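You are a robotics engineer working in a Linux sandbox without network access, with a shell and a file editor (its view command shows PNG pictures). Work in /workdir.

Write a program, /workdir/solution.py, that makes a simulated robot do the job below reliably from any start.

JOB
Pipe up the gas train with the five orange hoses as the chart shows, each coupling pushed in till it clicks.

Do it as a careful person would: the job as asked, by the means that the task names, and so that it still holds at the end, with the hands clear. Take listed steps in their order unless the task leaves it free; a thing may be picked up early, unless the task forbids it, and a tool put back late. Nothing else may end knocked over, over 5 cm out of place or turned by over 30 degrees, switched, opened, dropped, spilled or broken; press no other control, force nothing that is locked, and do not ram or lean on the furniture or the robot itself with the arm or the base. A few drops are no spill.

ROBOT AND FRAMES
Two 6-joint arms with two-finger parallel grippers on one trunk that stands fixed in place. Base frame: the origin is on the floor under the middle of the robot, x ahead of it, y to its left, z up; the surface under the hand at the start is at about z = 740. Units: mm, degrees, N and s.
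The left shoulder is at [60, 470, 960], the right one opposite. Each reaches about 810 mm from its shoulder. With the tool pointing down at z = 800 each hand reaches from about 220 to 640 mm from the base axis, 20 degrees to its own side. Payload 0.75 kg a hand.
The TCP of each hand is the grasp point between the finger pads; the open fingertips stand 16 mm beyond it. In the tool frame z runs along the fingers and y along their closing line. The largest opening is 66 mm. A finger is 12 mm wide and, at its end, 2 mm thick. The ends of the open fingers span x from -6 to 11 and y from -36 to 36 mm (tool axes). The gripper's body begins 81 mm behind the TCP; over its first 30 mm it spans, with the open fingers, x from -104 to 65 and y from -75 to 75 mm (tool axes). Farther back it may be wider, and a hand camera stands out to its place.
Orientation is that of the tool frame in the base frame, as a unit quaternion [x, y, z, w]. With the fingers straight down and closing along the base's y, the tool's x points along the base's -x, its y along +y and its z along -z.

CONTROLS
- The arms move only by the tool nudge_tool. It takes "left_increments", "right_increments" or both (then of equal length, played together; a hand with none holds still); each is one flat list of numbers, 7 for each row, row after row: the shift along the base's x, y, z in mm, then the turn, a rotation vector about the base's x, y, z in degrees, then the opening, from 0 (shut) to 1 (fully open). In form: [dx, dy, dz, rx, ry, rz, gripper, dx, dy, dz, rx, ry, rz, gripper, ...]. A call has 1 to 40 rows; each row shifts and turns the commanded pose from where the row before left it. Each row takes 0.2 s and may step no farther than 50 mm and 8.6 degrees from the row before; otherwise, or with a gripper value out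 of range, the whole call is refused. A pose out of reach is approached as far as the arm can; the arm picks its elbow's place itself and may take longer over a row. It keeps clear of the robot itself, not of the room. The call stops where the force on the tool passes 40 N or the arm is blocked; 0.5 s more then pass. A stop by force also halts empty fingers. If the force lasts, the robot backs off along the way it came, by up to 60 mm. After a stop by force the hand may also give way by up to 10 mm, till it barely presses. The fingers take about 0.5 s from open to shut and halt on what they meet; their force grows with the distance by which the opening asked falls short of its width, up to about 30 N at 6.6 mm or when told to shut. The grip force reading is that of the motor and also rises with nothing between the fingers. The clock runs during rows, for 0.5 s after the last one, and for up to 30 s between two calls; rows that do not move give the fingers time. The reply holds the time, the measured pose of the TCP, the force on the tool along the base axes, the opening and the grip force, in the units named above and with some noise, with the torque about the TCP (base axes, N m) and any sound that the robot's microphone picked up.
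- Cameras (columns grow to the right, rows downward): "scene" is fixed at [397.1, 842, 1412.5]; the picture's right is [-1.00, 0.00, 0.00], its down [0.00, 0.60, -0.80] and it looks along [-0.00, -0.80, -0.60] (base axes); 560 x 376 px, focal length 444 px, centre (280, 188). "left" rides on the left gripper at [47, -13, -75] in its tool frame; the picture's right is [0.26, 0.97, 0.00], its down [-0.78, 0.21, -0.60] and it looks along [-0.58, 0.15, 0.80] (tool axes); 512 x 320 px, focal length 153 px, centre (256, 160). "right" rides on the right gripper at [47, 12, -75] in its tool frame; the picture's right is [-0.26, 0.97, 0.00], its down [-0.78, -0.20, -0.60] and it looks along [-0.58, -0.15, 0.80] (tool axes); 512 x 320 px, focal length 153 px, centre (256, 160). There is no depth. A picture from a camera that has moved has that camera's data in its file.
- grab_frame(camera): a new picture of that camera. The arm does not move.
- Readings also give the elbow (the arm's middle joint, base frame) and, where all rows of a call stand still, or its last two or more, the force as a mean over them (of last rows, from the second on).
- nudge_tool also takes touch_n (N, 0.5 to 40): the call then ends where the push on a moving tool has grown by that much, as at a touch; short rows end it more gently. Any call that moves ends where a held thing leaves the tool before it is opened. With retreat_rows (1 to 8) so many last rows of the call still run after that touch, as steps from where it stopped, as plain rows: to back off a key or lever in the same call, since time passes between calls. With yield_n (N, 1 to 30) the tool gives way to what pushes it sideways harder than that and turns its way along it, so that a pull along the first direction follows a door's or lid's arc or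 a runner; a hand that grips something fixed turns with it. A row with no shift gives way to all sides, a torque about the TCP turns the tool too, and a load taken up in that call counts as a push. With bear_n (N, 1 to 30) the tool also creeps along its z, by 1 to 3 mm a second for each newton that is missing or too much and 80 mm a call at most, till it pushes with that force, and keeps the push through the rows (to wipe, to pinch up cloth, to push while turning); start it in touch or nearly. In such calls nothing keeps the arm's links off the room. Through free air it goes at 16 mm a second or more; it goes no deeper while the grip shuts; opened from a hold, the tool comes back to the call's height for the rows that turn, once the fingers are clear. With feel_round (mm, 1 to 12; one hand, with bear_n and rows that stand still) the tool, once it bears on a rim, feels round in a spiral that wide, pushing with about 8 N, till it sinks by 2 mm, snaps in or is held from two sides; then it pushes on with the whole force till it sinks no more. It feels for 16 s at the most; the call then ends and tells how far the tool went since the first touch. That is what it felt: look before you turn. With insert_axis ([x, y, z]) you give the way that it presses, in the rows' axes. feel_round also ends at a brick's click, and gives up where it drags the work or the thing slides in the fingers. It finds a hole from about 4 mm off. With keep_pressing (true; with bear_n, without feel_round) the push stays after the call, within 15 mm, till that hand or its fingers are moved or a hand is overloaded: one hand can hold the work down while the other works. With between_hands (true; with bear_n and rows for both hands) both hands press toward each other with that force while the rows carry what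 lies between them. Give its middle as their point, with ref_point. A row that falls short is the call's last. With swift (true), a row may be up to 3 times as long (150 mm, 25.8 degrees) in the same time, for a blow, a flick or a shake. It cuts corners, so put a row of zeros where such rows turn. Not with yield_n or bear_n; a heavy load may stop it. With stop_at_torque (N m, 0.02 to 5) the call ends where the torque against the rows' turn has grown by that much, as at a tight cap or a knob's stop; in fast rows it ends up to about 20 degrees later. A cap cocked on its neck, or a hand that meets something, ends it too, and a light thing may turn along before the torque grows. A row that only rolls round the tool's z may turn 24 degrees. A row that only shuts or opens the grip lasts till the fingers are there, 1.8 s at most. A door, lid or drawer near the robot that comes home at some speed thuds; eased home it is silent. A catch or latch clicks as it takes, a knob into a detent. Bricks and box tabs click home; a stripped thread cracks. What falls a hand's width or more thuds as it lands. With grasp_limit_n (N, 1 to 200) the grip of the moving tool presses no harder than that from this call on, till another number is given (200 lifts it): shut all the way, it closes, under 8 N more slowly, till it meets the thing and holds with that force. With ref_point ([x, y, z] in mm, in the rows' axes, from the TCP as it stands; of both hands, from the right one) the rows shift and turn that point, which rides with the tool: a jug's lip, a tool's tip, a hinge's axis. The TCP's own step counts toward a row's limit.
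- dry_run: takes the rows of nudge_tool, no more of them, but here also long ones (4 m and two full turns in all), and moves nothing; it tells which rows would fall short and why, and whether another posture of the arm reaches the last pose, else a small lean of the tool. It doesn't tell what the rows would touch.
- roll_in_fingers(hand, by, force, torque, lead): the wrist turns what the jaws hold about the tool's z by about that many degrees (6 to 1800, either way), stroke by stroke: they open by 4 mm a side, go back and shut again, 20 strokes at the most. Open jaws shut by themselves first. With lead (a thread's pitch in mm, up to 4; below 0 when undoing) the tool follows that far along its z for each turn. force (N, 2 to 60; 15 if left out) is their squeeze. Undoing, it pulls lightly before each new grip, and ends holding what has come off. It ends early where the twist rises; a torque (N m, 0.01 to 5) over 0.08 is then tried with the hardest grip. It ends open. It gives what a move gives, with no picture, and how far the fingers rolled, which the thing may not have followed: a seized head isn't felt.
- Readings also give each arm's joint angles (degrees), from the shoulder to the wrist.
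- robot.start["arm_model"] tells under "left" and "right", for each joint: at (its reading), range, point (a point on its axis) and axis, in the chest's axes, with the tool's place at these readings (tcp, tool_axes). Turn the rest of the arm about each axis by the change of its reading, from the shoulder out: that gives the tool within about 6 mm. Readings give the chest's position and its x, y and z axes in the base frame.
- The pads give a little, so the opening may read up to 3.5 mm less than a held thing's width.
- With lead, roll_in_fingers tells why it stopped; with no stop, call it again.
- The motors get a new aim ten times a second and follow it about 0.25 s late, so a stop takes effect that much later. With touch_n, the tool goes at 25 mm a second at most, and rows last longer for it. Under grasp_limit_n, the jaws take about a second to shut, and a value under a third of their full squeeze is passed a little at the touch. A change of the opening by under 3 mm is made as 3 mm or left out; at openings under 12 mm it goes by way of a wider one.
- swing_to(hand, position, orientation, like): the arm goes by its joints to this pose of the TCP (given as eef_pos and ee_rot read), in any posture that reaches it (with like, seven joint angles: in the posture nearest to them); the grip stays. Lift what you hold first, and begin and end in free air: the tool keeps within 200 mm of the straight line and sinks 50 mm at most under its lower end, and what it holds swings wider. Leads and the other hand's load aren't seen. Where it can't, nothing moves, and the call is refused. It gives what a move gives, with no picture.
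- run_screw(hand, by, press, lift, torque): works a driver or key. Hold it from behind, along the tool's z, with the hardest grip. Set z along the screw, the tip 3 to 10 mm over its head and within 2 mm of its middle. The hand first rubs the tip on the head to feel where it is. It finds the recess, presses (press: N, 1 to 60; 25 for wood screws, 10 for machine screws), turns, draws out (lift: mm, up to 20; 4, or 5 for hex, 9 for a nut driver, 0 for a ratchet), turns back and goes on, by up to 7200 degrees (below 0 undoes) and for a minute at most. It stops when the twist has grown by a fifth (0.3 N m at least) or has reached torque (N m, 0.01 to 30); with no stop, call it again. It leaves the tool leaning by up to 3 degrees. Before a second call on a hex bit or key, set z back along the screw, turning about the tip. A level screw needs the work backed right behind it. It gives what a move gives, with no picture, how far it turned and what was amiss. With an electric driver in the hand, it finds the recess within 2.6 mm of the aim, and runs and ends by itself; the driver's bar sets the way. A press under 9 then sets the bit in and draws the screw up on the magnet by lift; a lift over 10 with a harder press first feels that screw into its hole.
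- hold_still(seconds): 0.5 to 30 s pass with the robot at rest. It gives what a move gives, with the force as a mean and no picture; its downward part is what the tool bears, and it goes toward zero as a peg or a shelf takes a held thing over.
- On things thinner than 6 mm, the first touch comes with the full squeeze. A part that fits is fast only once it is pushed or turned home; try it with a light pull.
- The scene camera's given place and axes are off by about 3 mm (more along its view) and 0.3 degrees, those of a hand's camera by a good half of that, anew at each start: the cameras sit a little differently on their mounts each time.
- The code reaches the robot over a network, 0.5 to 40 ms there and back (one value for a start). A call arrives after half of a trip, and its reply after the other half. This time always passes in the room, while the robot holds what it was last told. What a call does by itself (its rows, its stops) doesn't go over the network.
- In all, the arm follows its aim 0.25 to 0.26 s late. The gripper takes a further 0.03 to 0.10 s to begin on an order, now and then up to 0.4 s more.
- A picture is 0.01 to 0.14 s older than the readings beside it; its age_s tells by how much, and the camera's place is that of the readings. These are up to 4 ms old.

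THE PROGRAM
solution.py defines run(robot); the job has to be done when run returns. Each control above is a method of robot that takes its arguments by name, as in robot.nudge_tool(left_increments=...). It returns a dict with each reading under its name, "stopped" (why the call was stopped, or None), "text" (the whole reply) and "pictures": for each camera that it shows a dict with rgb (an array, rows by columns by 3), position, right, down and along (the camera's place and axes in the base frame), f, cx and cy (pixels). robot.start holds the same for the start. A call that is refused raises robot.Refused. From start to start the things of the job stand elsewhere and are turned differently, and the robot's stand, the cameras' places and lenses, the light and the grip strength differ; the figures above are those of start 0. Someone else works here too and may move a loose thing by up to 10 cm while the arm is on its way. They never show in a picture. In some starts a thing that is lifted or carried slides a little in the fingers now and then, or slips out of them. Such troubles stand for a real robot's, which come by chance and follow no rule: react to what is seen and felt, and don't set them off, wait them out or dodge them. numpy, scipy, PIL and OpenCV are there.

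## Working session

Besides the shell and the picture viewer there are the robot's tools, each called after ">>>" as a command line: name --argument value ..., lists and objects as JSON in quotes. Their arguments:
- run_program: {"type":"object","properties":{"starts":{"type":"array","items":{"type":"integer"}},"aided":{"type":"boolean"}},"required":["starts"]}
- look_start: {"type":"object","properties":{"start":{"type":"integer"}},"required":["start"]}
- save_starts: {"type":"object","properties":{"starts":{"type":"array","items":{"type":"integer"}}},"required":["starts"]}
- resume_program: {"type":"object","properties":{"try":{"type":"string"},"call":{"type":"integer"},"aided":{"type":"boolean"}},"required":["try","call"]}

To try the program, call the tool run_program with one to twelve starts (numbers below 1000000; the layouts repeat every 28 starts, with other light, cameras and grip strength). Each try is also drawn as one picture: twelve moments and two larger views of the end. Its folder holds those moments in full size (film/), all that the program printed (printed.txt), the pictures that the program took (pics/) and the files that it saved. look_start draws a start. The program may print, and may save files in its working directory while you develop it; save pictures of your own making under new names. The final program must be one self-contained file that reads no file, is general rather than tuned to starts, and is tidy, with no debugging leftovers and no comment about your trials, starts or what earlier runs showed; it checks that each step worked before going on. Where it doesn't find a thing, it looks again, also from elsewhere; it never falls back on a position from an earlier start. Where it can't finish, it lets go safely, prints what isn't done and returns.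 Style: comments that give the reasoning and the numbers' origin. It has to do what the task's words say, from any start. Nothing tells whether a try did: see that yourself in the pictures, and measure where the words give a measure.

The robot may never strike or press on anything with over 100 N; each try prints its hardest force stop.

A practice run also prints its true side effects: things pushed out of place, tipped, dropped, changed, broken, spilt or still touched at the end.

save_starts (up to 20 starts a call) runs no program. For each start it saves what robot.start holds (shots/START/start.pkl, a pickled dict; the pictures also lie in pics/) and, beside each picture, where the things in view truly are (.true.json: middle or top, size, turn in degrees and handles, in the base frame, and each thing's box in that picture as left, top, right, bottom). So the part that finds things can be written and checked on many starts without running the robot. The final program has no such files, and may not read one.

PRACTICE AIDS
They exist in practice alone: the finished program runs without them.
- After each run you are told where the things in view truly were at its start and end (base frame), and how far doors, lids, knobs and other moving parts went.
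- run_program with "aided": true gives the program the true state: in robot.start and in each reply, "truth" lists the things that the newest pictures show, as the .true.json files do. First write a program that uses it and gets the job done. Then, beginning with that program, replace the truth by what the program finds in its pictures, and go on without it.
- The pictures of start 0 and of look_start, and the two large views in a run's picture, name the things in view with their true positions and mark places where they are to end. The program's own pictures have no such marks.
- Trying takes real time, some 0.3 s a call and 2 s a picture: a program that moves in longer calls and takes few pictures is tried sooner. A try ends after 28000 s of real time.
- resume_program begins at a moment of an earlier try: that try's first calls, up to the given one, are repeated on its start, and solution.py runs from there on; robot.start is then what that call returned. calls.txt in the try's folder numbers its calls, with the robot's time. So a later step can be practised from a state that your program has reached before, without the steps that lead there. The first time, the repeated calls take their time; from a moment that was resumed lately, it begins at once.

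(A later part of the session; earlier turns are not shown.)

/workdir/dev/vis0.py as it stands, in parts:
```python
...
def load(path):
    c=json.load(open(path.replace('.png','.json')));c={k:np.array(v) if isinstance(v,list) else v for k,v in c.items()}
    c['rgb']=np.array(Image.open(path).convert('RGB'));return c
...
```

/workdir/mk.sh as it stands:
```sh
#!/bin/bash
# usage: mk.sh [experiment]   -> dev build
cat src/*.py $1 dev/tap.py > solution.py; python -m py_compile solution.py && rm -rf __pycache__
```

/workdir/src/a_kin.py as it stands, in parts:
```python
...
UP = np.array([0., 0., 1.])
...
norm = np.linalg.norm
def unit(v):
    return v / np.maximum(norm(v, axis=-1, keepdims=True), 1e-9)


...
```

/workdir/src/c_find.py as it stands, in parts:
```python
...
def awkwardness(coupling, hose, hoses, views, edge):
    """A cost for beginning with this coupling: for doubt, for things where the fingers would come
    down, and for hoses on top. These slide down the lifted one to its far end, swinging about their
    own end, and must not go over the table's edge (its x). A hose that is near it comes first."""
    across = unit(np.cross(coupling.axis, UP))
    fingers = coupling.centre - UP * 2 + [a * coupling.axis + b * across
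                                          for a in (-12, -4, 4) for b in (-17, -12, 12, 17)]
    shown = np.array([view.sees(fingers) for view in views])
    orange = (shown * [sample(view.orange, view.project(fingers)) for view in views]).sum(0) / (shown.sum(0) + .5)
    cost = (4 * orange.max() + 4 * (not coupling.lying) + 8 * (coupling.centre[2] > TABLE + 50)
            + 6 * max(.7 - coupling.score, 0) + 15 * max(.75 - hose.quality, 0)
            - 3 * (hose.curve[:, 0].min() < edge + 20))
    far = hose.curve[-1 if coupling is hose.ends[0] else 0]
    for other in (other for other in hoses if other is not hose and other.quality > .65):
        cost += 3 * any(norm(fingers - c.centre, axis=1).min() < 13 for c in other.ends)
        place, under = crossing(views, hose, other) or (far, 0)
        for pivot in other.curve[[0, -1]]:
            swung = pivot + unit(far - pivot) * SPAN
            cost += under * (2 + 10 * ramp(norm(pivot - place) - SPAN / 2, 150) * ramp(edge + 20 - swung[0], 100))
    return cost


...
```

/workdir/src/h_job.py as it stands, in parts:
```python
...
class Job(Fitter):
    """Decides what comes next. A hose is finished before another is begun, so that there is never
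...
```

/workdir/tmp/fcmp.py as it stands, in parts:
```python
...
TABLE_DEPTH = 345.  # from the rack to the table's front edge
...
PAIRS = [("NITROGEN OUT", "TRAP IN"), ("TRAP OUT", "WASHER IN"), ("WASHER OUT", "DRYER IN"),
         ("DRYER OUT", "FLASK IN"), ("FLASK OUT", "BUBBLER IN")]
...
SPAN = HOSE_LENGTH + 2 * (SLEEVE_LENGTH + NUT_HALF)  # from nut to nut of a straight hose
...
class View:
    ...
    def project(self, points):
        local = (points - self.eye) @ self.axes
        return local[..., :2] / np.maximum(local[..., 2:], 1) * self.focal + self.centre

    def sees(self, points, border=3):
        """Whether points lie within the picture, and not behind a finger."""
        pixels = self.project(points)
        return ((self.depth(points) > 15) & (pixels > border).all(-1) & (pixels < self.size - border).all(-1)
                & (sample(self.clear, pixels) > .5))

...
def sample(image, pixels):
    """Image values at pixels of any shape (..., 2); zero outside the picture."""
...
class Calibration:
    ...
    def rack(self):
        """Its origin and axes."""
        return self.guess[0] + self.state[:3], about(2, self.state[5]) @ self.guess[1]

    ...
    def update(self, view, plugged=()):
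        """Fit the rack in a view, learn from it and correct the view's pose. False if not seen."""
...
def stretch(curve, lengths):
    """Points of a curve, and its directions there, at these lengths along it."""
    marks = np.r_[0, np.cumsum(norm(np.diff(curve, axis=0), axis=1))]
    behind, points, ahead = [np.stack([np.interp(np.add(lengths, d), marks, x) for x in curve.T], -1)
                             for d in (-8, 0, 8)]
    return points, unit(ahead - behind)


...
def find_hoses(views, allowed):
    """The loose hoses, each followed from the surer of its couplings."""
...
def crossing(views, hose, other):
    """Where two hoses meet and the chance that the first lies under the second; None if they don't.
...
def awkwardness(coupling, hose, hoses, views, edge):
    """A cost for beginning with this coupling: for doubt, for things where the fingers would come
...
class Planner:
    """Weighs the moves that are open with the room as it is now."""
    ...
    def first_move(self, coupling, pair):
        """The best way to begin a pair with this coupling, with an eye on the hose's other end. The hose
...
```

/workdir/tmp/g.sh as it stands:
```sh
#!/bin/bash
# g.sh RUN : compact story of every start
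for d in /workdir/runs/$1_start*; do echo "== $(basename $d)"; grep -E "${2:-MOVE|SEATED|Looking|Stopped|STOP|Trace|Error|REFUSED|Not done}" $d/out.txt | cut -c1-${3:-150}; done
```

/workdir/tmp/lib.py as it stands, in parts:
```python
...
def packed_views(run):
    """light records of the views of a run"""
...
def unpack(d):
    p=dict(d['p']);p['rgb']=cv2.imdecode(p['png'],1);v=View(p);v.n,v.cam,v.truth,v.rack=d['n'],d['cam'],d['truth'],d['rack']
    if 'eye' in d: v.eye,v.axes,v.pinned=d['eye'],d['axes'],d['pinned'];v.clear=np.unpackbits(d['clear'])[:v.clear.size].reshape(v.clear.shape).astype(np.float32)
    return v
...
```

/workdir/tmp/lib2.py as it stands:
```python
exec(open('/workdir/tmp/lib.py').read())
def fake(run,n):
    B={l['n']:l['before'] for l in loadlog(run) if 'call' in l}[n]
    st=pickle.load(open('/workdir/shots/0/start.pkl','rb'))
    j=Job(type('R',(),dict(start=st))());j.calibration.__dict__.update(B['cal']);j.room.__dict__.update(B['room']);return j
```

```bash
cd /workdir && cat > tmp/v5.py <<'E'
exec(open('/workdir/tmp/lib2.py').read())
import re, builtins
_p=builtins.print
def print(*a): pass
def ev(run,n,V=None):
    V=V or packed_views(run)
    st=pickle.load(open('/workdir/shots/0/start.pkl','rb'))
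    ds=[d for d in V if d['n']<=n][-4:]
    B=ds[-1]['before']
    j=Job(type('R',(),dict(start=st))());j.calibration.__dict__.update(B['cal']);j.room.__dict__.update(B['room'])
    views=[unpack(d) for d in ds]
    hoses=find_hoses(views,j.on_bench)
    pairs=[p for p in PAIRS if not j.room.plugged>=set(p)]
    P=Planner(j.room)
    _p(run,n,pairs)
    for h in hoses:
        if h.quality<.6: continue
        for c in h.ends:
            across = unit(np.cross(c.axis, UP))
            fingers = c.centre - UP * 2 + [a * c.axis + b * across for a in (-12, -4, 4) for b in (-17, -12, 12, 17)]
            shown = np.array([view.sees(fingers) for view in views])
            orange = (shown * [sample(view.orange, view.project(fingers)) for view in views]).sum(0) / (shown.sum(0) + .5)
            t=awkwardness(c,h,hoses,views,j.calibration.rack()[0][0]-TABLE_DEPTH)
            near=min([norm((stretch(o.curve,np.arange(0,SPAN,3))[0]-c.centre)[:,:2],axis=1).min() for o in hoses if o is not h and o.quality>.65]+[999])
            _p('  q%.2f'%h.quality,c.centre.round(),'s%.2f'%c.score,'tr %.1f orange %.2f near %.0f'%(t,orange.max(),near),[round(P.first_move(c,p).cost,1) for p in pairs],[round(float((crossing(views,h,o) or (0,-1))[1]),2) for o in hoses if o is not h and o.quality>.65])
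if __name__=='__main__':
    for a in sys.argv[1:]:
        run,n=a.split(':');ev(run,int(n))
E
python tmp/v5.py 032_start16143:335 026_start43:323 029_start77:333 032_start22197:115 029_start64:53 032_start11098:125 032_start11098:243
```

```text
032_start16143 335 [('NITROGEN OUT', 'TRAP IN'), ('WASHER OUT', 'DRYER IN')]
  q0.97 [ 452. -115.  749.] s0.82 tr 3.6 orange 0.00 near 143 [np.float64(8.7), np.float64(4.8)] [0.9]
  q0.97 [467. 247. 748.] s0.72 tr 6.8 orange 0.81 near 17 [np.float64(4.6), np.float64(5.2)] [0.9]
  q0.98 [503. 361. 751.] s0.69 tr 0.5 orange 0.00 near 143 [np.float64(7.5), np.float64(9.0)] [0.1]
  q0.98 [446.   6. 749.] s0.62 tr 4.0 orange 0.78 near 8 [np.float64(3.7), np.float64(3.6)] [0.1]
026_start43 323 [('NITROGEN OUT', 'TRAP IN'), ('WASHER OUT', 'DRYER IN')]
  q0.97 [ 452. -114.  749.] s0.89 tr 3.6 orange 0.00 near 101 [np.float64(8.8), np.float64(4.8)] [0.9]
  q0.97 [465. 246. 754.] s0.81 tr 6.4 orange 0.70 near 18 [np.float64(4.7), np.float64(5.3)] [0.9]
  q0.98 [445.  10. 755.] s0.59 tr 4.1 orange 0.76 near 13 [np.float64(3.4), np.float64(3.2)] [0.1]
  q0.98 [504. 366. 753.] s0.44 tr 2.0 orange 0.00 near 148 [np.float64(6.9), np.float64(8.7)] [0.1]
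029_start77 333 [('TRAP OUT', 'WASHER IN'), ('DRYER OUT', 'FLASK IN'), ('FLASK OUT', 'BUBBLER IN')]
  q0.92 [377. 171. 749.] s0.90 tr 3.6 orange 0.00 near 124 [np.float64(3.4), np.float64(11.2), np.float64(10.8)] [-1.0, 0.9]
  q0.92 [ 464. -178.  752.] s0.78 tr 3.6 orange 0.01 near 24 [np.float64(4.6), np.float64(4.5), np.float64(4.7)] [-1.0, 0.9]
  q0.93 [ 501. -182.  747.] s0.73 tr 2.5 orange 0.00 near 49 [np.float64(13.6), np.float64(9.0), np.float64(8.9)] [-1.0, 0.63]
  q0.93 [ 376. -527.  747.] s0.68 tr 2.7 orange 0.00 near 244 [np.float64(4.0), np.float64(3.3), np.float64(3.4)] [-1.0, 0.63]
  q0.97 [421.  32. 754.] s0.71 tr 3.4 orange 0.37 near 7 [np.float64(6.4), np.float64(2.8), np.float64(2.4)] [0.1, 0.37]
  q0.97 [ 468. -322.  754.] s0.47 tr 6.5 orange 0.80 near 10 [np.float64(4.8), np.float64(4.4), np.float64(4.4)] [0.1, 0.37]
032_start22197 115 [('TRAP OUT', 'WASHER IN'), ('WASHER OUT', 'DRYER IN'), ('DRYER OUT', 'FLASK IN'), ('FLASK OUT', 'BUBBLER IN')]
  q0.95 [ 330. -246.  748.] s0.90 tr 7.2 orange 0.00 near 27 [np.float64(4.1), np.float64(3.7), np.float64(4.1), np.float64(4.4)] [0.45, 0.29, 0.56, 0.5]
  q0.95 [527.  59. 759.] s0.68 tr 16.3 orange 0.00 near 8 [np.float64(inf), np.float64(inf), np.float64(inf), np.float64(inf)] [0.45, 0.29, 0.56, 0.5]
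  q0.96 [486. -80. 748.] s0.90 tr 4.5 orange 0.00 near 26 [np.float64(6.1), np.float64(6.3), np.float64(6.7), np.float64(6.8)] [0.55, -1.0, -1.0, 0.57]
  q0.96 [421. 276. 749.] s0.83 tr 4.5 orange 0.00 near 93 [np.float64(2.9), np.float64(2.7), np.float64(5.4), np.float64(inf)] [0.55, -1.0, -1.0, 0.57]
  q0.97 [371. 182. 749.] s0.86 tr 6.5 orange 0.00 near 63 [np.float64(3.5), np.float64(3.3), np.float64(5.9), np.float64(inf)] [0.71, -1.0, -1.0, 0.9]
  q0.97 [ 484. -163.  747.] s0.84 tr 8.7 orange 0.00 near 60 [np.float64(5.0), np.float64(5.2), np.float64(5.5), np.float64(5.4)] [0.71, -1.0, -1.0, 0.9]
  q0.96 [ 408. -357.  747.] s0.86 tr 8.7 orange 0.00 near 129 [np.float64(3.0), np.float64(2.8), np.float64(3.0), np.float64(3.1)] [0.44, -1.0, -1.0, 0.4]
  q0.96 [419.   6. 748.] s0.76 tr 3.4 orange 0.01 near 20 [np.float64(6.8), np.float64(7.5), np.float64(2.7), np.float64(2.2)] [0.44, -1.0, -1.0, 0.4]
  q0.95 [534.  54. 747.] s0.36 tr 15.6 orange 0.00 near 28 [np.float64(inf), np.float64(inf), np.float64(inf), np.float64(inf)] [0.5, 0.43, 0.1, 0.6]
029_start64 53 [('NITROGEN OUT', 'TRAP IN'), ('TRAP OUT', 'WASHER IN'), ('WASHER OUT', 'DRYER IN'), ('DRYER OUT', 'FLASK IN'), ('FLASK OUT', 'BUBBLER IN')]
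  q0.98 [ 452. -100.  748.] s0.90 tr 3.6 orange 0.00 near 49 [np.float64(4.0), np.float64(4.0), np.float64(4.3), np.float64(4.8), np.float64(5.1)] [-1.0, 0.9, -1.0, -1.0]
  q0.98 [495. 259. 750.] s0.78 tr 3.6 orange 0.00 near 186 [np.float64(5.9), np.float64(5.1), np.float64(5.2), np.float64(inf), np.float64(inf)] [-1.0, 0.9, -1.0, -1.0]
  q0.91 [ 305. -239.  747.] s0.87 tr 6.4 orange 0.21 near 22 [np.float64(3.3), np.float64(3.0), np.float64(2.8), np.float64(3.3), np.float64(3.5)] [-1.0, -1.0, 0.5, 0.9]
  q0.91 [377. 119. 747.] s0.84 tr 10.6 orange 0.00 near 30 [np.float64(5.6), np.float64(4.6), np.float64(4.7), np.float64(9.7), np.float64(9.8)] [-1.0, -1.0, 0.5, 0.9]
  q0.94 [ 319. -264.  747.] s0.87 tr 5.1 orange 0.00 near 19 [np.float64(3.6), np.float64(3.3), np.float64(3.1), np.float64(3.6), np.float64(3.8)] [0.1, -1.0, 0.44, -1.0]
  q0.94 [500.  51. 754.] s0.34 tr 11.5 orange 0.78 near 24 [np.float64(8.8), np.float64(7.9), np.float64(8.1), np.float64(7.5), np.float64(7.6)] [0.1, -1.0, 0.44, -1.0]
  q0.95 [287. -45. 749.] s0.87 tr 6.2 orange 0.00 near 52 [np.float64(6.7), np.float64(5.7), np.float64(5.6), np.float64(3.6), np.float64(3.4)] [-1.0, 0.5, 0.56, 0.5]
  q0.95 [ 448. -369.  747.] s0.84 tr 22.0 orange 0.00 near 161 [np.float64(3.5), np.float64(3.5), np.float64(3.4), np.float64(3.5), np.float64(3.5)] [-1.0, 0.5, 0.56, 0.5]
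  q0.91 [347. 120. 750.] s0.67 tr 7.6 orange 0.00 near 26 [np.float64(3.8), np.float64(2.8), np.float64(3.0), np.float64(3.7), np.float64(3.5)] [-1.0, 0.1, -1.0, 0.5]
032_start11098 125 [('NITROGEN OUT', 'TRAP IN'), ('WASHER OUT', 'DRYER IN'), ('DRYER OUT', 'FLASK IN'), ('FLASK OUT', 'BUBBLER IN')]
  q0.96 [ 341. -313.  747.] s0.91 tr 5.6 orange 0.00 near 168 [np.float64(4.9), np.float64(3.0), np.float64(3.2), np.float64(3.2)] [0.9, 0.15, 0.35]
  q0.96 [435.  36. 750.] s0.50 tr 10.4 orange 0.89 near 13 [np.float64(6.6), np.float64(7.3), np.float64(5.1), np.float64(4.7)] [0.9, 0.15, 0.35]
  q0.94 [363. 181. 749.] s0.91 tr 3.9 orange 0.00 near 44 [np.float64(3.1), np.float64(3.8), np.float64(3.3), np.float64(6.6)] [0.1, -1.0, 0.87]
  q0.94 [ 399. -178.  755.] s0.81 tr 14.5 orange 0.49 near 13 [np.float64(4.7), np.float64(2.9), np.float64(3.2), np.float64(3.4)] [0.1, -1.0, 0.87]
  q0.96 [400. 248. 748.] s0.86 tr 6.1 orange 0.00 near 54 [np.float64(3.2), np.float64(3.8), np.float64(3.4), np.float64(6.7)] [0.85, -1.0, 0.67]
  q0.96 [ 411. -111.  751.] s0.40 tr 14.8 orange 0.86 near 9 [np.float64(5.1), np.float64(2.9), np.float64(3.2), np.float64(3.4)] [0.85, -1.0, 0.67]
  q0.98 [447. 204. 749.] s0.85 tr 5.2 orange 0.00 near 40 [np.float64(6.3), np.float64(6.9), np.float64(6.3), np.float64(9.5)] [0.65, 0.13, 0.33]
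  q0.98 [ 375. -150.  751.] s0.63 tr 8.3 orange 0.86 near 19 [np.float64(5.6), np.float64(3.2), np.float64(3.5), np.float64(3.7)] [0.65, 0.13, 0.33]
032_start11098 243 [('NITROGEN OUT', 'TRAP IN'), ('WASHER OUT', 'DRYER IN'), ('FLASK OUT', 'BUBBLER IN')]
  q0.94 [ 341. -313.  747.] s0.89 tr 4.0 orange 0.00 near 191 [np.float64(4.7), np.float64(4.3), np.float64(3.1)] [0.1, 0.9]
  q0.94 [438.  38. 750.] s0.24 tr 10.3 orange 0.89 near 19 [np.float64(7.2), np.float64(7.8), np.float64(6.2)] [0.1, 0.9]
  q0.97 [400. 247. 748.] s0.88 tr 6.4 orange 0.00 near 54 [np.float64(3.1), np.float64(3.8), np.float64(7.6)] [0.9, 0.69]
  q0.99 [446. 203. 750.] s0.76 tr 1.6 orange 0.00 near 40 [np.float64(6.1), np.float64(6.7), np.float64(10.5)] [0.1, 0.31]
  q0.99 [ 397. -156.  760.] s0.69 tr 2.8 orange 0.26 near 8 [np.float64(5.0), np.float64(4.2), np.float64(3.4)] [0.1, 0.31]
```

```bash
cd /workdir && sed -i 's/cost = (4 \* orange.max() + 4/cost = (6 * orange.max() + 4/' src/c_find.py && ./mk.sh && grep -n 'orange.max' solution.py
```

```text
930:    cost = (6 * orange.max() + 4 * (not coupling.lying) + 8 * (coupling.centre[2] > TABLE + 50)
```

>>> run_program --starts '[18161,16143,23206,24215,25224,26233,27242,28251,30817,30815,30810,30806]' --aided true

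```text
start 18161: the program ran to its end; ended at 770 s after 563 calls; force stops 0; side effects: none; picture: runs/033_start18161/film.png
truly, at the start (base frame, mm): gas hose middle [231.0, 246.0, 744.0]; hose coupling middle [221.0, 427.0, 747.0], turned 3.0 degrees; hose coupling middle [237.0, 65.0, 747.0], turned -177.0 degrees; gas hose middle [265.0, -69.0, 744.0]; hose coupling middle [277.0, 113.0, 747.0], turned -4.0 degrees; hose coupling middle [251.0, -250.0, 747.0], turned 176.0 degrees; gas hose middle [347.0, 230.0, 744.0]; hose coupling middle [362.0, 410.0, 747.0], turned -5.0 degrees; hose coupling middle [329.0, 49.0, 747.0], turned 175.0 degrees; gas hose middle [347.0, 4.0, 744.0]; hose coupling middle [369.0, 184.0, 747.0], turned -8.0 degrees; hose coupling middle [321.0, -175.0, 747.0], turned 172.0 degrees; gas hose middle [418.0, 219.0, 744.0]; hose coupling middle [449.0, 398.0, 747.0], turned -10.0 degrees; hose coupling middle [384.0, 40.0, 747.0], turned 170.0 degrees; hose chart middle [715.0, 119.0, 913.0], turned -85.0 degrees
truly, at the end (base frame, mm): gas hose middle [495.0, -113.0, 964.0]; hose coupling middle [505.0, -19.0, 877.0], turned 102.0 degrees; hose coupling middle [504.0, -205.0, 878.0], turned -67.0 degrees; gas hose middle [502.0, -185.0, 971.0]; hose coupling middle [506.0, -249.0, 877.0], turned 46.0 degrees; hose coupling middle [504.0, -113.0, 877.0], turned 77.0 degrees; gas hose middle [503.0, 176.0, 968.0]; hose coupling middle [505.0, 255.0, 877.0], turned 158.0 degrees; hose coupling middle [505.0, 96.0, 877.0], turned 119.0 degrees; gas hose middle [507.0, 119.0, 965.0]; hose coupling middle [504.0, 211.0, 877.0], turned 69.0 degrees; hose coupling middle [505.0, 25.0, 877.0], turned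 129.0 degrees; gas hose middle [511.0, 246.0, 960.0]; hose coupling middle [505.0, 347.0, 877.0], turned 127.0 degrees; hose coupling middle [505.0, 140.0, 877.0], turned 128.0 degrees; yellow tray middle [350.0, -505.0, 757.0], turned -90.0 degrees
real 828 s, 563 calls

start 16143: the program ran to its end; ended at 764 s after 544 calls; force stops 0; side effects: none; picture: runs/033_start16143/film.png
truly, at the start (base frame, mm): gas hose middle [315.0, 297.0, 744.0]; hose coupling middle [351.0, 475.0, 747.0], turned -12.0 degrees; hose coupling middle [277.0, 120.0, 747.0], turned 168.0 degrees; gas hose middle [327.0, -68.0, 744.0]; hose coupling middle [319.0, 113.0, 747.0], turned 2.0 degrees; hose coupling middle [333.0, -250.0, 747.0], turned -178.0 degrees; gas hose middle [388.0, 243.0, 744.0]; hose coupling middle [400.0, 425.0, 747.0], turned -4.0 degrees; hose coupling middle [373.0, 62.0, 747.0], turned 176.0 degrees; gas hose middle [460.0, 64.0, 747.0]; hose coupling middle [463.0, 245.0, 748.0], turned 0.0 degrees; hose coupling middle [449.0, -118.0, 747.0], turned 176.0 degrees; gas hose middle [473.0, 183.0, 744.0]; hose coupling middle [501.0, 362.0, 747.0], turned -9.0 degrees; hose coupling middle [443.0, 4.0, 747.0], turned 171.0 degrees; hose chart middle [757.0, -45.0, 913.0], turned -107.0 degrees
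truly, at the end (base frame, mm): gas hose middle [551.0, -115.0, 964.0]; hose coupling middle [555.0, -19.0, 877.0], turned 20.0 degrees; hose coupling middle [555.0, -205.0, 877.0], turned 51.0 degrees; gas hose middle [548.0, -174.0, 970.0]; hose coupling middle [554.0, -249.0, 877.0], turned 104.0 degrees; hose coupling middle [556.0, -112.0, 877.0], turned 135.0 degrees; gas hose middle [560.0, 245.0, 960.0]; hose coupling middle [555.0, 347.0, 877.0], turned 139.0 degrees; hose coupling middle [555.0, 140.0, 877.0], turned 119.0 degrees; gas hose middle [545.0, 121.0, 964.0]; hose coupling middle [554.0, 25.0, 877.0], turned -80.0 degrees; hose coupling middle [555.0, 211.0, 877.0], turned -56.0 degrees; gas hose middle [557.0, 177.0, 968.0]; hose coupling middle [555.0, 255.0, 877.0], turned 111.0 degrees; hose coupling middle [555.0, 96.0, 877.0], turned 83.0 degrees; yellow tray middle [400.0, -505.0, 757.0], turned -90.0 degrees
real 849 s, 544 calls

start 23206: the program ran to its end; ended at 855 s after 619 calls; force stops 0; side effects: none; picture: runs/033_start23206/film.png
truly, at the start (base frame, mm): gas hose middle [246.0, 140.0, 744.0]; hose coupling middle [276.0, 319.0, 747.0], turned -10.0 degrees; hose coupling middle [214.0, -38.0, 747.0], turned 170.0 degrees; gas hose middle [243.0, -227.0, 744.0]; hose coupling middle [274.0, -48.0, 747.0], turned -10.0 degrees; hose coupling middle [210.0, -406.0, 747.0], turned 170.0 degrees; gas hose middle [307.0, -14.0, 744.0]; hose coupling middle [284.0, 166.0, 747.0], turned 6.0 degrees; hose coupling middle [326.0, -195.0, 747.0], turned -173.0 degrees; gas hose middle [396.0, -179.0, 744.0]; hose coupling middle [355.0, -2.0, 747.0], turned 13.0 degrees; hose coupling middle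 [434.0, -357.0, 747.0], turned -167.0 degrees; gas hose middle [395.0, 80.0, 744.0]; hose coupling middle [364.0, 259.0, 747.0], turned 9.0 degrees; hose coupling middle [423.0, -99.0, 747.0], turned -171.0 degrees
truly, at the end (base frame, mm): gas hose middle [503.0, 92.0, 960.0]; hose coupling middle [505.0, 197.0, 877.0], turned 49.0 degrees; hose coupling middle [504.0, -10.0, 877.0], turned 52.0 degrees; gas hose middle [502.0, -334.0, 971.0]; hose coupling middle [505.0, -262.0, 877.0], turned 60.0 degrees; hose coupling middle [504.0, -399.0, 877.0], turned 45.0 degrees; gas hose middle [510.0, -35.0, 964.0]; hose coupling middle [505.0, 60.0, 877.0], turned 50.0 degrees; hose coupling middle [505.0, -125.0, 877.0], turned 60.0 degrees; gas hose middle [508.0, -265.0, 964.0]; hose coupling middle [505.0, -170.0, 877.0], turned 48.0 degrees; hose coupling middle [505.0, -355.0, 877.0], turned 20.0 degrees; gas hose middle [508.0, 22.0, 968.0]; hose coupling middle [505.0, 105.0, 877.0], turned 50.0 degrees; hose coupling middle [505.0, -54.0, 877.0], turned 63.0 degrees; sealing ring middle [285.0, 470.0, 746.0], turned -90.0 degrees
real 899 s, 619 calls

start 24215: the program ran to its end; ended at 784 s after 561 calls; force stops 0; side effects: none; picture: runs/033_start24215/film.png
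truly, at the start (base frame, mm): gas hose middle [336.0, 231.0, 744.0]; hose coupling middle [370.0, 409.0, 747.0], turned -11.0 degrees; hose coupling middle [290.0, 55.0, 747.0], turned 164.0 degrees; gas hose middle [426.0, -79.0, 744.0]; hose coupling middle [493.0, 89.0, 747.0], turned -25.0 degrees; hose coupling middle [366.0, -251.0, 747.0], turned 162.0 degrees; gas hose middle [321.0, 146.0, 747.0]; hose coupling middle [341.0, 327.0, 747.0], turned -7.0 degrees; hose coupling middle [299.0, -34.0, 747.0], turned 174.0 degrees; gas hose middle [450.0, -44.0, 748.0]; hose coupling middle [409.0, 133.0, 747.0], turned 14.0 degrees; hose coupling middle [486.0, -223.0, 747.0], turned -169.0 degrees; gas hose middle [396.0, 101.0, 744.0]; hose coupling middle [427.0, 280.0, 747.0], turned -13.0 degrees; hose coupling middle [372.0, -79.0, 747.0], turned 173.0 degrees; hose chart middle [710.0, -11.0, 913.0], turned -95.0 degrees
truly, at the end (base frame, mm): gas hose middle [560.0, 242.0, 960.0]; hose coupling middle [555.0, 347.0, 877.0], turned 52.0 degrees; hose coupling middle [555.0, 140.0, 877.0], turned 13.0 degrees; gas hose middle [548.0, -173.0, 968.0]; hose coupling middle [555.0, -249.0, 877.0], turned 56.0 degrees; hose coupling middle [555.0, -113.0, 877.0], turned 134.0 degrees; gas hose middle [552.0, 174.0, 968.0]; hose coupling middle [555.0, 255.0, 877.0], turned 112.0 degrees; hose coupling middle [554.0, 96.0, 877.0], turned -56.0 degrees; gas hose middle [549.0, -113.0, 964.0]; hose coupling middle [555.0, -19.0, 877.0], turned -78.0 degrees; hose coupling middle [555.0, -206.0, 877.0], turned 145.0 degrees; gas hose middle [549.0, 119.0, 964.0]; hose coupling middle [554.0, 211.0, 877.0], turned 129.0 degrees; hose coupling middle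 [555.0, 25.0, 877.0], turned 133.0 degrees; yellow tray middle [400.0, -505.0, 757.0], turned -90.0 degrees
real 845 s, 561 calls

start 25224: the program ran to its end; ended at 759 s after 559 calls; force stops 0; side effects: none; picture: runs/033_start25224/film.png
truly, at the start (base frame, mm): gas hose middle [242.0, 177.0, 744.0]; hose coupling middle [263.0, 357.0, 747.0], turned -7.0 degrees; hose coupling middle [219.0, -3.0, 747.0], turned 173.0 degrees; gas hose middle [354.0, -97.0, 748.0]; hose coupling middle [272.0, 64.0, 748.0], turned 31.0 degrees; hose coupling middle [416.0, -267.0, 747.0], turned -162.0 degrees; gas hose middle [310.0, 30.0, 744.0]; hose coupling middle [308.0, 212.0, 747.0], turned 1.0 degrees; hose coupling middle [308.0, -151.0, 747.0], turned -179.0 degrees; gas hose middle [337.0, -157.0, 744.0]; hose coupling middle [392.0, 15.0, 747.0], turned -25.0 degrees; hose coupling middle [313.0, -336.0, 747.0], turned 179.0 degrees; gas hose middle [399.0, 158.0, 744.0]; hose coupling middle [379.0, 339.0, 747.0], turned 6.0 degrees; hose coupling middle [415.0, -22.0, 747.0], turned -174.0 degrees
truly, at the end (base frame, mm): gas hose middle [501.0, 192.0, 960.0]; hose coupling middle [505.0, 297.0, 877.0], turned 77.0 degrees; hose coupling middle [505.0, 90.0, 877.0], turned 8.0 degrees; gas hose middle [505.0, -235.0, 971.0]; hose coupling middle [505.0, -162.0, 877.0], turned 50.0 degrees; hose coupling middle [505.0, -299.0, 877.0], turned 55.0 degrees; gas hose middle [507.0, 70.0, 965.0]; hose coupling middle [505.0, 161.0, 877.0], turned 129.0 degrees; hose coupling middle [505.0, -25.0, 877.0], turned 129.0 degrees; gas hose middle [493.0, -155.0, 961.0]; hose coupling middle [504.0, -255.0, 877.0], turned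 102.0 degrees; hose coupling middle [506.0, -69.0, 877.0], turned 128.0 degrees; gas hose middle [510.0, 121.0, 968.0]; hose coupling middle [505.0, 205.0, 877.0], turned 49.0 degrees; hose coupling middle [505.0, 45.0, 877.0], turned 15.0 degrees; yellow tray middle [350.0, -555.0, 757.0], turned -90.0 degrees
real 838 s, 559 calls

start 26233: the program ran to its end; ended at 894 s after 625 calls; force stops 0; side effects: none; picture: runs/033_start26233/film.png
truly, at the start (base frame, mm): gas hose middle [298.0, 52.0, 744.0]; hose coupling middle [310.0, 234.0, 747.0], turned -4.0 degrees; hose coupling middle [282.0, -128.0, 747.0], turned 176.0 degrees; gas hose middle [326.0, -237.0, 744.0]; hose coupling middle [309.0, -56.0, 747.0], turned 5.0 degrees; hose coupling middle [340.0, -418.0, 747.0], turned -175.0 degrees; gas hose middle [431.0, -85.0, 746.0]; hose coupling middle [416.0, 96.0, 747.0], turned 5.0 degrees; hose coupling middle [435.0, -267.0, 748.0], turned -180.0 degrees; gas hose middle [443.0, -227.0, 744.0]; hose coupling middle [399.0, -51.0, 747.0], turned 14.0 degrees; hose coupling middle [485.0, -403.0, 747.0], turned -166.0 degrees; gas hose middle [458.0, -16.0, 744.0]; hose coupling middle [442.0, 165.0, 747.0], turned 4.0 degrees; hose coupling middle [470.0, -197.0, 747.0], turned -175.0 degrees; hose chart middle [728.0, -213.0, 913.0], turned -90.0 degrees
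truly, at the end (base frame, mm): gas hose middle [557.0, -30.0, 964.0]; hose coupling middle [555.0, 61.0, 877.0], turned 157.0 degrees; hose coupling middle [555.0, -125.0, 877.0], turned 129.0 degrees; gas hose middle [558.0, -261.0, 965.0]; hose coupling middle [555.0, -170.0, 877.0], turned 178.0 degrees; hose coupling middle [555.0, -355.0, 877.0], turned 129.0 degrees; gas hose middle [556.0, 96.0, 960.0]; hose coupling middle [555.0, 198.0, 877.0], turned 93.0 degrees; hose coupling middle [555.0, -10.0, 877.0], turned 171.0 degrees; gas hose middle [553.0, -335.0, 971.0]; hose coupling middle [555.0, -262.0, 877.0], turned 54.0 degrees; hose coupling middle [554.0, -400.0, 877.0], turned 56.0 degrees; gas hose middle [561.0, 22.0, 968.0]; hose coupling middle [555.0, 105.0, 877.0], turned 50.0 degrees; hose coupling middle [555.0, -55.0, 877.0], turned 66.0 degrees; sealing ring middle [335.0, 470.0, 746.0], turned -90.0 degrees
real 928 s, 625 calls

start 27242: the program ran to its end; ended at 820 s after 582 calls; force stops 0; side effects: none; picture: runs/033_start27242/film.png
truly, at the start (base frame, mm): gas hose middle [267.0, 59.0, 744.0]; hose coupling middle [259.0, 240.0, 747.0], turned 2.0 degrees; hose coupling middle [272.0, -122.0, 747.0], turned -178.0 degrees; gas hose middle [329.0, -123.0, 744.0]; hose coupling middle [311.0, 58.0, 747.0], turned 5.0 degrees; hose coupling middle [344.0, -304.0, 747.0], turned -175.0 degrees; gas hose middle [559.0, 29.0, 825.0]; hose coupling middle [429.0, -29.0, 758.0], turned -86.0 degrees; hose coupling middle [690.0, 96.0, 761.0], turned 139.0 degrees; gas hose middle [440.0, -51.0, 769.0]; hose coupling middle [447.0, 127.0, 750.0], turned -29.0 degrees; hose coupling middle [434.0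, -230.0, 749.0], turned -166.0 degrees; gas hose middle [430.0, -53.0, 765.0]; hose coupling middle [497.0, 112.0, 749.0], turned -46.0 degrees; hose coupling middle [377.0, -225.0, 748.0], turned 179.0 degrees; hose chart middle [740.0, -116.0, 913.0], turned -101.0 degrees
truly, at the end (base frame, mm): gas hose middle [561.0, 146.0, 960.0]; hose coupling middle [554.0, 248.0, 877.0], turned 129.0 degrees; hose coupling middle [555.0, 40.0, 877.0], turned 158.0 degrees; gas hose middle [556.0, 16.0, 965.0]; hose coupling middle [555.0, 111.0, 877.0], turned 58.0 degrees; hose coupling middle [554.0, -75.0, 877.0], turned 59.0 degrees; gas hose middle [550.0, 77.0, 968.0]; hose coupling middle [555.0, -4.0, 877.0], turned 177.0 degrees; hose coupling middle [555.0, 155.0, 877.0], turned 38.0 degrees; gas hose middle [550.0, -279.0, 970.0]; hose coupling middle [555.0, -213.0, 877.0], turned -2.0 degrees; hose coupling middle [555.0, -349.0, 877.0], turned -101.0 degrees; gas hose middle [551.0, -211.0, 965.0]; hose coupling middle [555.0, -305.0, 877.0], turned 41.0 degrees; hose coupling middle [555.0, -120.0, 877.0], turned -166.0 degrees; sealing ring middle [335.0, 520.0, 746.0], turned -90.0 degrees
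real 843 s, 582 calls

start 28251: the program ran to its end; ended at 860 s after 618 calls; force stops 1, the hardest at 47 N; side effects: none; picture: runs/033_start28251/film.png
truly, at the start (base frame, mm): gas hose middle [297.0, 24.0, 744.0]; hose coupling middle [295.0, 206.0, 747.0], turned 0.0 degrees; hose coupling middle [296.0, -157.0, 747.0], turned -180.0 degrees; gas hose middle [336.0, -225.0, 747.0]; hose coupling middle [307.0, -46.0, 748.0], turned 12.0 degrees; hose coupling middle [346.0, -405.0, 747.0], turned -179.0 degrees; gas hose middle [354.0, -71.0, 744.0]; hose coupling middle [410.0, 102.0, 747.0], turned -18.0 degrees; hose coupling middle [295.0, -243.0, 747.0], turned 162.0 degrees; gas hose middle [488.0, -192.0, 744.0]; hose coupling middle [488.0, -10.0, 747.0], turned -1.0 degrees; hose coupling middle [484.0, -373.0, 747.0], turned 179.0 degrees; gas hose middle [457.0, 0.0, 744.0]; hose coupling middle [440.0, 181.0, 747.0], turned 5.0 degrees; hose coupling middle [470.0, -181.0, 747.0], turned -175.0 degrees; hose chart middle [736.0, -75.0, 913.0], turned -102.0 degrees
truly, at the end (base frame, mm): gas hose middle [560.0, 72.0, 968.0]; hose coupling middle [555.0, 155.0, 877.0], turned 48.0 degrees; hose coupling middle [555.0, -5.0, 877.0], turned 78.0 degrees; gas hose middle [558.0, -285.0, 971.0]; hose coupling middle [555.0, -213.0, 877.0], turned 50.0 degrees; hose coupling middle [555.0, -349.0, 877.0], turned 44.0 degrees; gas hose middle [556.0, 19.0, 965.0]; hose coupling middle [555.0, 110.0, 877.0], turned 123.0 degrees; hose coupling middle [555.0, -75.0, 877.0], turned 130.0 degrees; gas hose middle [545.0, -209.0, 964.0]; hose coupling middle [554.0, -305.0, 877.0], turned 168.0 degrees; hose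 coupling middle [555.0, -120.0, 877.0], turned 163.0 degrees; gas hose middle [551.0, 142.0, 961.0]; hose coupling middle [555.0, 247.0, 877.0], turned 51.0 degrees; hose coupling middle [554.0, 40.0, 877.0], turned 34.0 degrees; sealing ring middle [335.0, 520.0, 746.0], turned -90.0 degrees
real 916 s, 618 calls

start 30817: the program ran to its end; ended at 725 s after 539 calls; force stops 0; side effects: none; picture: runs/033_start30817/film.png
truly, at the start (base frame, mm): gas hose middle [231.0, 246.0, 744.0]; hose coupling middle [221.0, 427.0, 747.0], turned 3.0 degrees; hose coupling middle [237.0, 65.0, 747.0], turned -177.0 degrees; gas hose middle [265.0, -69.0, 744.0]; hose coupling middle [277.0, 113.0, 747.0], turned -4.0 degrees; hose coupling middle [251.0, -250.0, 747.0], turned 176.0 degrees; gas hose middle [347.0, 230.0, 744.0]; hose coupling middle [362.0, 410.0, 747.0], turned -5.0 degrees; hose coupling middle [329.0, 49.0, 747.0], turned 175.0 degrees; gas hose middle [347.0, 4.0, 744.0]; hose coupling middle [369.0, 184.0, 747.0], turned -8.0 degrees; hose coupling middle [321.0, -175.0, 747.0], turned 172.0 degrees; gas hose middle [418.0, 219.0, 744.0]; hose coupling middle [449.0, 398.0, 747.0], turned -10.0 degrees; hose coupling middle [384.0, 40.0, 747.0], turned 170.0 degrees; hose chart middle [715.0, 119.0, 913.0], turned -85.0 degrees
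truly, at the end (base frame, mm): gas hose middle [496.0, -113.0, 963.0]; hose coupling middle [505.0, -19.0, 877.0], turned 112.0 degrees; hose coupling middle [504.0, -205.0, 877.0], turned -70.0 degrees; gas hose middle [502.0, -185.0, 971.0]; hose coupling middle [506.0, -249.0, 877.0], turned 47.0 degrees; hose coupling middle [504.0, -112.0, 877.0], turned 44.0 degrees; gas hose middle [501.0, 177.0, 968.0]; hose coupling middle [504.0, 255.0, 877.0], turned 179.0 degrees; hose coupling middle [505.0, 96.0, 877.0], turned 122.0 degrees; gas hose middle [506.0, 120.0, 965.0]; hose coupling middle [504.0, 211.0, 877.0], turned 128.0 degrees; hose coupling middle [505.0, 25.0, 877.0], turned 129.0 degrees; gas hose middle [510.0, 245.0, 960.0]; hose coupling middle [505.0, 347.0, 877.0], turned 85.0 degrees; hose coupling middle [505.0, 140.0, 877.0], turned 133.0 degrees; yellow tray middle [350.0, -505.0, 757.0], turned -90.0 degrees
real 789 s, 539 calls

start 30815: the program ran to its end; ended at 1160 s after 812 calls; force stops 3, the hardest at 65 N; side effects: none; picture: runs/033_start30815/film.png
truly, at the start (base frame, mm): gas hose middle [315.0, 297.0, 744.0]; hose coupling middle [351.0, 475.0, 747.0], turned -12.0 degrees; hose coupling middle [277.0, 120.0, 747.0], turned 168.0 degrees; gas hose middle [327.0, -68.0, 744.0]; hose coupling middle [319.0, 113.0, 747.0], turned 2.0 degrees; hose coupling middle [333.0, -250.0, 747.0], turned -178.0 degrees; gas hose middle [388.0, 243.0, 744.0]; hose coupling middle [400.0, 425.0, 747.0], turned -4.0 degrees; hose coupling middle [373.0, 62.0, 747.0], turned 176.0 degrees; gas hose middle [460.0, 64.0, 747.0]; hose coupling middle [463.0, 245.0, 748.0], turned 0.0 degrees; hose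 coupling middle [449.0, -118.0, 747.0], turned 176.0 degrees; gas hose middle [473.0, 183.0, 744.0]; hose coupling middle [501.0, 362.0, 747.0], turned -9.0 degrees; hose coupling middle [443.0, 4.0, 747.0], turned 171.0 degrees; hose chart middle [757.0, -45.0, 913.0], turned -107.0 degrees
truly, at the end (base frame, mm): gas hose middle [554.0, 173.0, 969.0]; hose coupling middle [555.0, 255.0, 877.0], turned 52.0 degrees; hose coupling middle [555.0, 96.0, 877.0], turned 59.0 degrees; gas hose middle [544.0, -173.0, 969.0]; hose coupling middle [555.0, -249.0, 877.0], turned 125.0 degrees; hose coupling middle [555.0, -112.0, 877.0], turned 134.0 degrees; gas hose middle [558.0, 245.0, 961.0]; hose coupling middle [555.0, 347.0, 877.0], turned 157.0 degrees; hose coupling middle [555.0, 140.0, 877.0], turned 120.0 degrees; gas hose middle [552.0, 119.0, 965.0]; hose coupling middle [554.0, 210.0, 877.0], turned 143.0 degrees; hose coupling middle [555.0, 25.0, 877.0], turned 129.0 degrees; gas hose middle [544.0, -106.0, 963.0]; hose coupling middle [554.0, -205.0, 878.0], turned 174.0 degrees; hose coupling middle [555.0, -20.0, 878.0], turned 82.0 degrees; yellow tray middle [400.0, -505.0, 757.0], turned -90.0 degrees
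real 1249 s, 812 calls

start 30810: the program ran to its end; ended at 749 s after 544 calls; force stops 0; side effects: none; picture: runs/033_start30810/film.png
truly, at the start (base frame, mm): gas hose middle [251.0, 101.0, 744.0]; hose coupling middle [278.0, 281.0, 747.0], turned -9.0 degrees; hose coupling middle [221.0, -78.0, 747.0], turned 171.0 degrees; gas hose middle [374.0, 5.0, 745.0]; hose coupling middle [356.0, 186.0, 747.0], turned 4.0 degrees; hose coupling middle [397.0, -175.0, 751.0], turned -171.0 degrees; gas hose middle [411.0, 30.0, 751.0]; hose coupling middle [438.0, 209.0, 748.0], turned -14.0 degrees; hose coupling middle [372.0, -146.0, 748.0], turned 176.0 degrees; gas hose middle [387.0, -135.0, 747.0]; hose coupling middle [429.0, 41.0, 748.0], turned -16.0 degrees; hose coupling middle [339.0, -310.0, 747.0], turned 163.0 degrees; gas hose middle [408.0, 73.0, 746.0]; hose coupling middle [391.0, 252.0, 748.0], turned 9.0 degrees; hose coupling middle [407.0, -108.0, 748.0], turned -179.0 degrees
truly, at the end (base frame, mm): gas hose middle [507.0, 122.0, 968.0]; hose coupling middle [505.0, 205.0, 877.0], turned 51.0 degrees; hose coupling middle [505.0, 46.0, 877.0], turned 24.0 degrees; gas hose middle [503.0, 65.0, 964.0]; hose coupling middle [505.0, 161.0, 877.0], turned 63.0 degrees; hose coupling middle [505.0, -25.0, 877.0], turned 5.0 degrees; gas hose middle [498.0, -162.0, 964.0]; hose coupling middle [505.0, -255.0, 877.0], turned -17.0 degrees; hose coupling middle [506.0, -70.0, 877.0], turned -109.0 degrees; gas hose middle [497.0, -198.0, 924.0]; hose coupling middle [505.0, -299.0, 877.0], turned 33.0 degrees; hose coupling middle [505.0, -163.0, 877.0], turned 136.0 degrees; gas hose middle [500.0,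 195.0, 959.0]; hose coupling middle [504.0, 298.0, 877.0], turned -50.0 degrees; hose coupling middle [505.0, 90.0, 877.0], turned -69.0 degrees; yellow tray middle [350.0, -555.0, 757.0], turned -90.0 degrees
real 878 s, 544 calls

start 30806: the program ran to its end; ended at 757 s after 556 calls; force stops 0; side effects: none; picture: runs/033_start30806/film.png
truly, at the start (base frame, mm): gas hose middle [294.0, 294.0, 744.0]; hose coupling middle [351.0, 466.0, 747.0], turned -19.0 degrees; hose coupling middle [235.0, 122.0, 747.0], turned 161.0 degrees; gas hose middle [338.0, 31.0, 744.0]; hose coupling middle [372.0, 209.0, 747.0], turned -15.0 degrees; hose coupling middle [320.0, -149.0, 747.0], turned 177.0 degrees; gas hose middle [320.0, 127.0, 744.0]; hose coupling middle [343.0, 308.0, 747.0], turned -10.0 degrees; hose coupling middle [304.0, -54.0, 747.0], turned 176.0 degrees; gas hose middle [368.0, -63.0, 744.0]; hose coupling middle [361.0, 119.0, 747.0], turned -2.0 degrees; hose coupling middle [396.0, -242.0, 747.0], turned -166.0 degrees; gas hose middle [426.0, 77.0, 744.0]; hose coupling middle [385.0, 254.0, 747.0], turned 16.0 degrees; hose coupling middle [450.0, -103.0, 747.0], turned -174.0 degrees; hose chart middle [665.0, 141.0, 913.0], turned -94.0 degrees
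truly, at the end (base frame, mm): gas hose middle [504.0, 241.0, 960.0]; hose coupling middle [505.0, 347.0, 877.0], turned 52.0 degrees; hose coupling middle [504.0, 140.0, 877.0], turned -3.0 degrees; gas hose middle [511.0, 120.0, 965.0]; hose coupling middle [505.0, 211.0, 877.0], turned 129.0 degrees; hose coupling middle [505.0, 25.0, 877.0], turned 130.0 degrees; gas hose middle [499.0, 177.0, 968.0]; hose coupling middle [504.0, 255.0, 877.0], turned 173.0 degrees; hose coupling middle [505.0, 96.0, 877.0], turned 119.0 degrees; gas hose middle [508.0, -110.0, 965.0]; hose coupling middle [505.0, -19.0, 877.0], turned -179.0 degrees; hose coupling middle [505.0, -205.0, 877.0], turned 131.0 degrees; gas hose middle [506.0, -184.0, 971.0]; hose coupling middle [505.0, -112.0, 877.0], turned 51.0 degrees; hose coupling middle [505.0, -250.0, 877.0], turned 110.0 degrees; yellow tray middle [350.0, -505.0, 757.0], turned -90.0 degrees
real 825 s, 556 calls
```

```bash
cd /workdir && tmp/g.sh 033 'DROP|Looking|Letting|Stopped|Trace|Error|REFUSED|MOVE None|SEATED.*False|INSPECT.*None|left in|STOP|astride|Not done' 250; grep -E 'found|MOVE|SEATED|Looking|STOP|closed|traced' runs/033_start30815/out.txt | cut -c1-230 | tail -45
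```

```text
== 033_start16143
== 033_start18161
== 033_start23206
== 033_start24215
== 033_start25224
== 033_start26233
== 033_start27242
[28] astride [432.4 -25.4 758.2] [564.   22.8 758.2] 2 [('DRYER OUT', 'FLASK IN'), ('FLASK OUT', 'BUBBLER IN')]
[144] astride [426.9 -28.  758.5] [562.1  26.3 758.5] 1 [('FLASK OUT', 'BUBBLER IN')]
[228] astride [421.9 -35.3 758.6] [561.5  36.3 758.6] 0 []
[228] MOVE None  right cost 3.9 [421.9 -35.3 758.6] [-0.6 -0.3 -0.8] None [ 45.6  45.4  81.2  23.1  33.8 -12.8]
== 033_start28251
[492] STOP right stopped in row 1 (right hand): the force on the tool passed its limit at 47 N (the readings are from after the stop); the commanded pose is now the measured one ['stops so far: 1, the hardest at 47 N', 'stopped in row 1 (right hand):
== 033_start30806
== 033_start30810
== 033_start30815
[220] Looking again: the stem could not be lined up
[231] left in NITROGEN OUT None
[483] STOP right stopped in row 4 (right hand): the force on the tool passed its limit at 40 N (the readings are from after the stop); the commanded pose is now the measured one ['stops so far: 1, the hardest at 40 N', 'stopped in row 4 (right hand):
[582] STOP left stopped in row 3 (left hand): the force on the tool passed its limit at 40 N (the readings are from after the stop); the commanded pose is now the measured one ['stops so far: 2, the hardest at 40 N', 'stopped in row 3 (left hand): th
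[680] STOP left stopped in row 3 (left hand): the force on the tool passed its limit at 65 N (the readings are from after the stop); the commanded pose is now the measured one ['stops so far: 3, the hardest at 65 N', 'stopped in row 3 (left hand): th
[724] MOVE None  left cost 6.0 [496.  171.9 761.5] [-0.1  0.3 -0.9] None [ -52.2   48.2   93.8   82.6   53.4 -110.8]
== 033_start30817
[79] MOVE FLASK OUT  right cost 1.1 [435.   44.5 762.4] [-0.2  0.2 -0.9] None [  60.9   51.8   83.2 -105.5   24.5  145.6]
[87]    closed 14.0 [7.8 0.1 7.9] slant 60.8
[129] SEATED FLASK OUT True -0.3 0
[138] found [(0.95, [([453.0, -116.0, 748.0], 0.85, 3.6), ([465.0, 244.0, 754.0], 0.62, 6.5)]), (0.94, [([378.0, 63.0, 749.0], 0.64, 0.3), ([406.0, 425.0, 747.0], 0.45, 1.5)]), (0.88, [([357.0, 475.0, 747.0], 0.58, 0.7), ([281.0, 
[138] MOVE TRAP IN  left cost 3.1 [377.8  62.6 749. ] [-0.1 -1.  -0.1] 138 [-43.3  39.8  95.2 -38.6  34.3 -97.4]
[146]    closed 14.6 [ 5.6 -0.1 12.5] slant 60.1
[171] SEATED TRAP IN True 0.3 0
[178] traced q 0.79 4 [418.6 282.  761.3] [-0.2  0.2 -0.9] dist 200 az 135
[185] MOVE NITROGEN OUT  left cost 0.4 [419.8 280.7 761.6] [-0.2  0.2 -0.9] None [-43.2  28.8 131.3 -68.6 -35.2  43. ]
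[193]    closed 14.4 [ 6.5 -0.   8.2] slant 59.0
[220] Looking again: the stem could not be lined up
[240] traced q 0.81 4 [419.2 282.6 761.1] [-0.3  0.2 -0.9] dist 200 az 135
[246] MOVE NITROGEN OUT  left cost 0.9 [418.8 281.1 762.3] [-0.3  0.2 -0.9] None [ -9.1  30.9 123.7  96.2 -40.8 -52.2]
[253]    closed 14.2 [ 9.5 -0.1  7.6] slant 60.6
[275] SEATED NITROGEN OUT True 0.3 0
[286] found [(0.94, [([452.0, -116.0, 749.0], 0.81, 3.6), ([465.0, 246.0, 752.0], 0.58, 7.3)]), (0.94, [([447.0, 4.0, 748.0], 0.62, 5.0), ([502.0, 360.0, 752.0], 0.56, 1.2)]), (0.88, [([280.0, 121.0, 747.0], 0.61, 0.6), ([356.0, 4
[286] MOVE WASHER IN  left cost 4.0 [355.7 475.5 747.3] [ 0.2  1.  -0. ] -138 [-11.8  20.1 134.5  35.1  30.1  58.9]
[295]    closed 14.6 [ 3.8  1.3 11.1] slant 72.1
[333] SEATED WASHER IN True 0.1 0
[342] traced q 0.83 4 [460.7  88.1 761.5] [-0.2 -0.3 -0.9] dist 195 az -121
[346] MOVE TRAP OUT  left cost 1.9 [461.6  88.2 761.2] [-0.3 -0.2 -0.9] None [ -55.7   46.5   85.7   59.1   43.7 -120.5]
[356]    closed 12.6 [ 9.7 -0.   6.5] slant 60.2
[421] SEATED TRAP OUT True 0.3 0
[430] found [(0.95, [([452.0, -115.0, 749.0], 0.84, 3.6), ([462.0, 244.0, 760.0], 0.42, 7.9)]), (0.96, [([447.0, 5.0, 749.0], 0.61, 5.4), ([502.0, 361.0, 752.0], 0.59, 1.0)]), (0.21, [([608.0, 90.0, 836.0], 0.3, 22.5)])]
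[430] MOVE DRYER IN  right cost 7.1 [ 452.3 -115.5  748.5] [-0.1 -1.  -0.1] 138 [ 43.2  51.8  65.6  -2.   64.5 -42.5]
[445]    closed 14.6 [ 7.7  0.9 11.8] slant 82.7
[483] STOP right stopped in row 4 (right hand): the force on the tool passed its limit at 40 N (the readings are from after the stop); the commanded pose is now the measured one ['stops so far: 1, the hardest at 40 N', 'stopped in
[508] SEATED DRYER IN True 0.0 1
[519] traced q 0.82 4 [439.9 186.4 761.4] [-0.2  0.3 -0.9] dist 201 az 127
[526] MOVE WASHER OUT  left cost 0.3 [439.  185.5 762.4] [-0.2  0.3 -0.9] None [-51.3  35.6 115.  -84.1 -35.9  61.1]
[534]    closed 13.0 [8.7 0.1 7.4] slant 60.0
[582] STOP left stopped in row 3 (left hand): the force on the tool passed its limit at 40 N (the readings are from after the stop); the commanded pose is now the measured one ['stops so far: 2, the hardest at 40 N', 'stopped in r
[611] SEATED WASHER OUT True 0.3 1
[622] found [(0.97, [([446.0, 5.0, 748.0], 0.7, 2.2), ([507.0, 364.0, 747.0], 0.51, 6.8)]), (0.95, [([499.0, 359.0, 756.0], 0.45, 6.4)]), (0.16, [([631.0, 80.0, 881.0], 0.36, 38.5)])]
[622] MOVE DRYER OUT  left cost 9.1 [446.1   5.1 747.9] [-0.2 -1.  -0.1] 138 [ -42.5   55.3   62.9  -28.4   50.4 -107.2]
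[631]    closed 14.6 [ 4.4 -0.5 12.3] slant 59.8
[680] STOP left stopped in row 3 (left hand): the force on the tool passed its limit at 65 N (the readings are from after the stop); the commanded pose is now the measured one ['stops so far: 3, the hardest at 65 N', 'stopped in r
[706] SEATED DRYER OUT True 0.7 1
[717] traced q 0.82 4 [495.4 171.5 762.5] [-0.1  0.3 -0.9] dist 201 az 109
[724] MOVE None  left cost 6.0 [496.  171.9 761.5] [-0.1  0.3 -0.9] None [ -52.2   48.2   93.8   82.6   53.4 -110.8]
[734]    closed 13.0 [7.9 0.4 6.8] slant 60.3
[749] traced q 0.83 4 [398.7 105.3 761.7] [-0.4  0.2 -0.9] dist 204 az 143
[753] MOVE FLASK IN  right cost 2.7 [398.7 104.6 761.6] [-0.4  0.1 -0.9] None [ 65.2  57.5  63.6 -48.8  27.4  90.9]
[762]    closed 12.6 [ 9.1 -0.6  8.1] slant 58.8
[796] SEATED FLASK IN True 0.4 0
```

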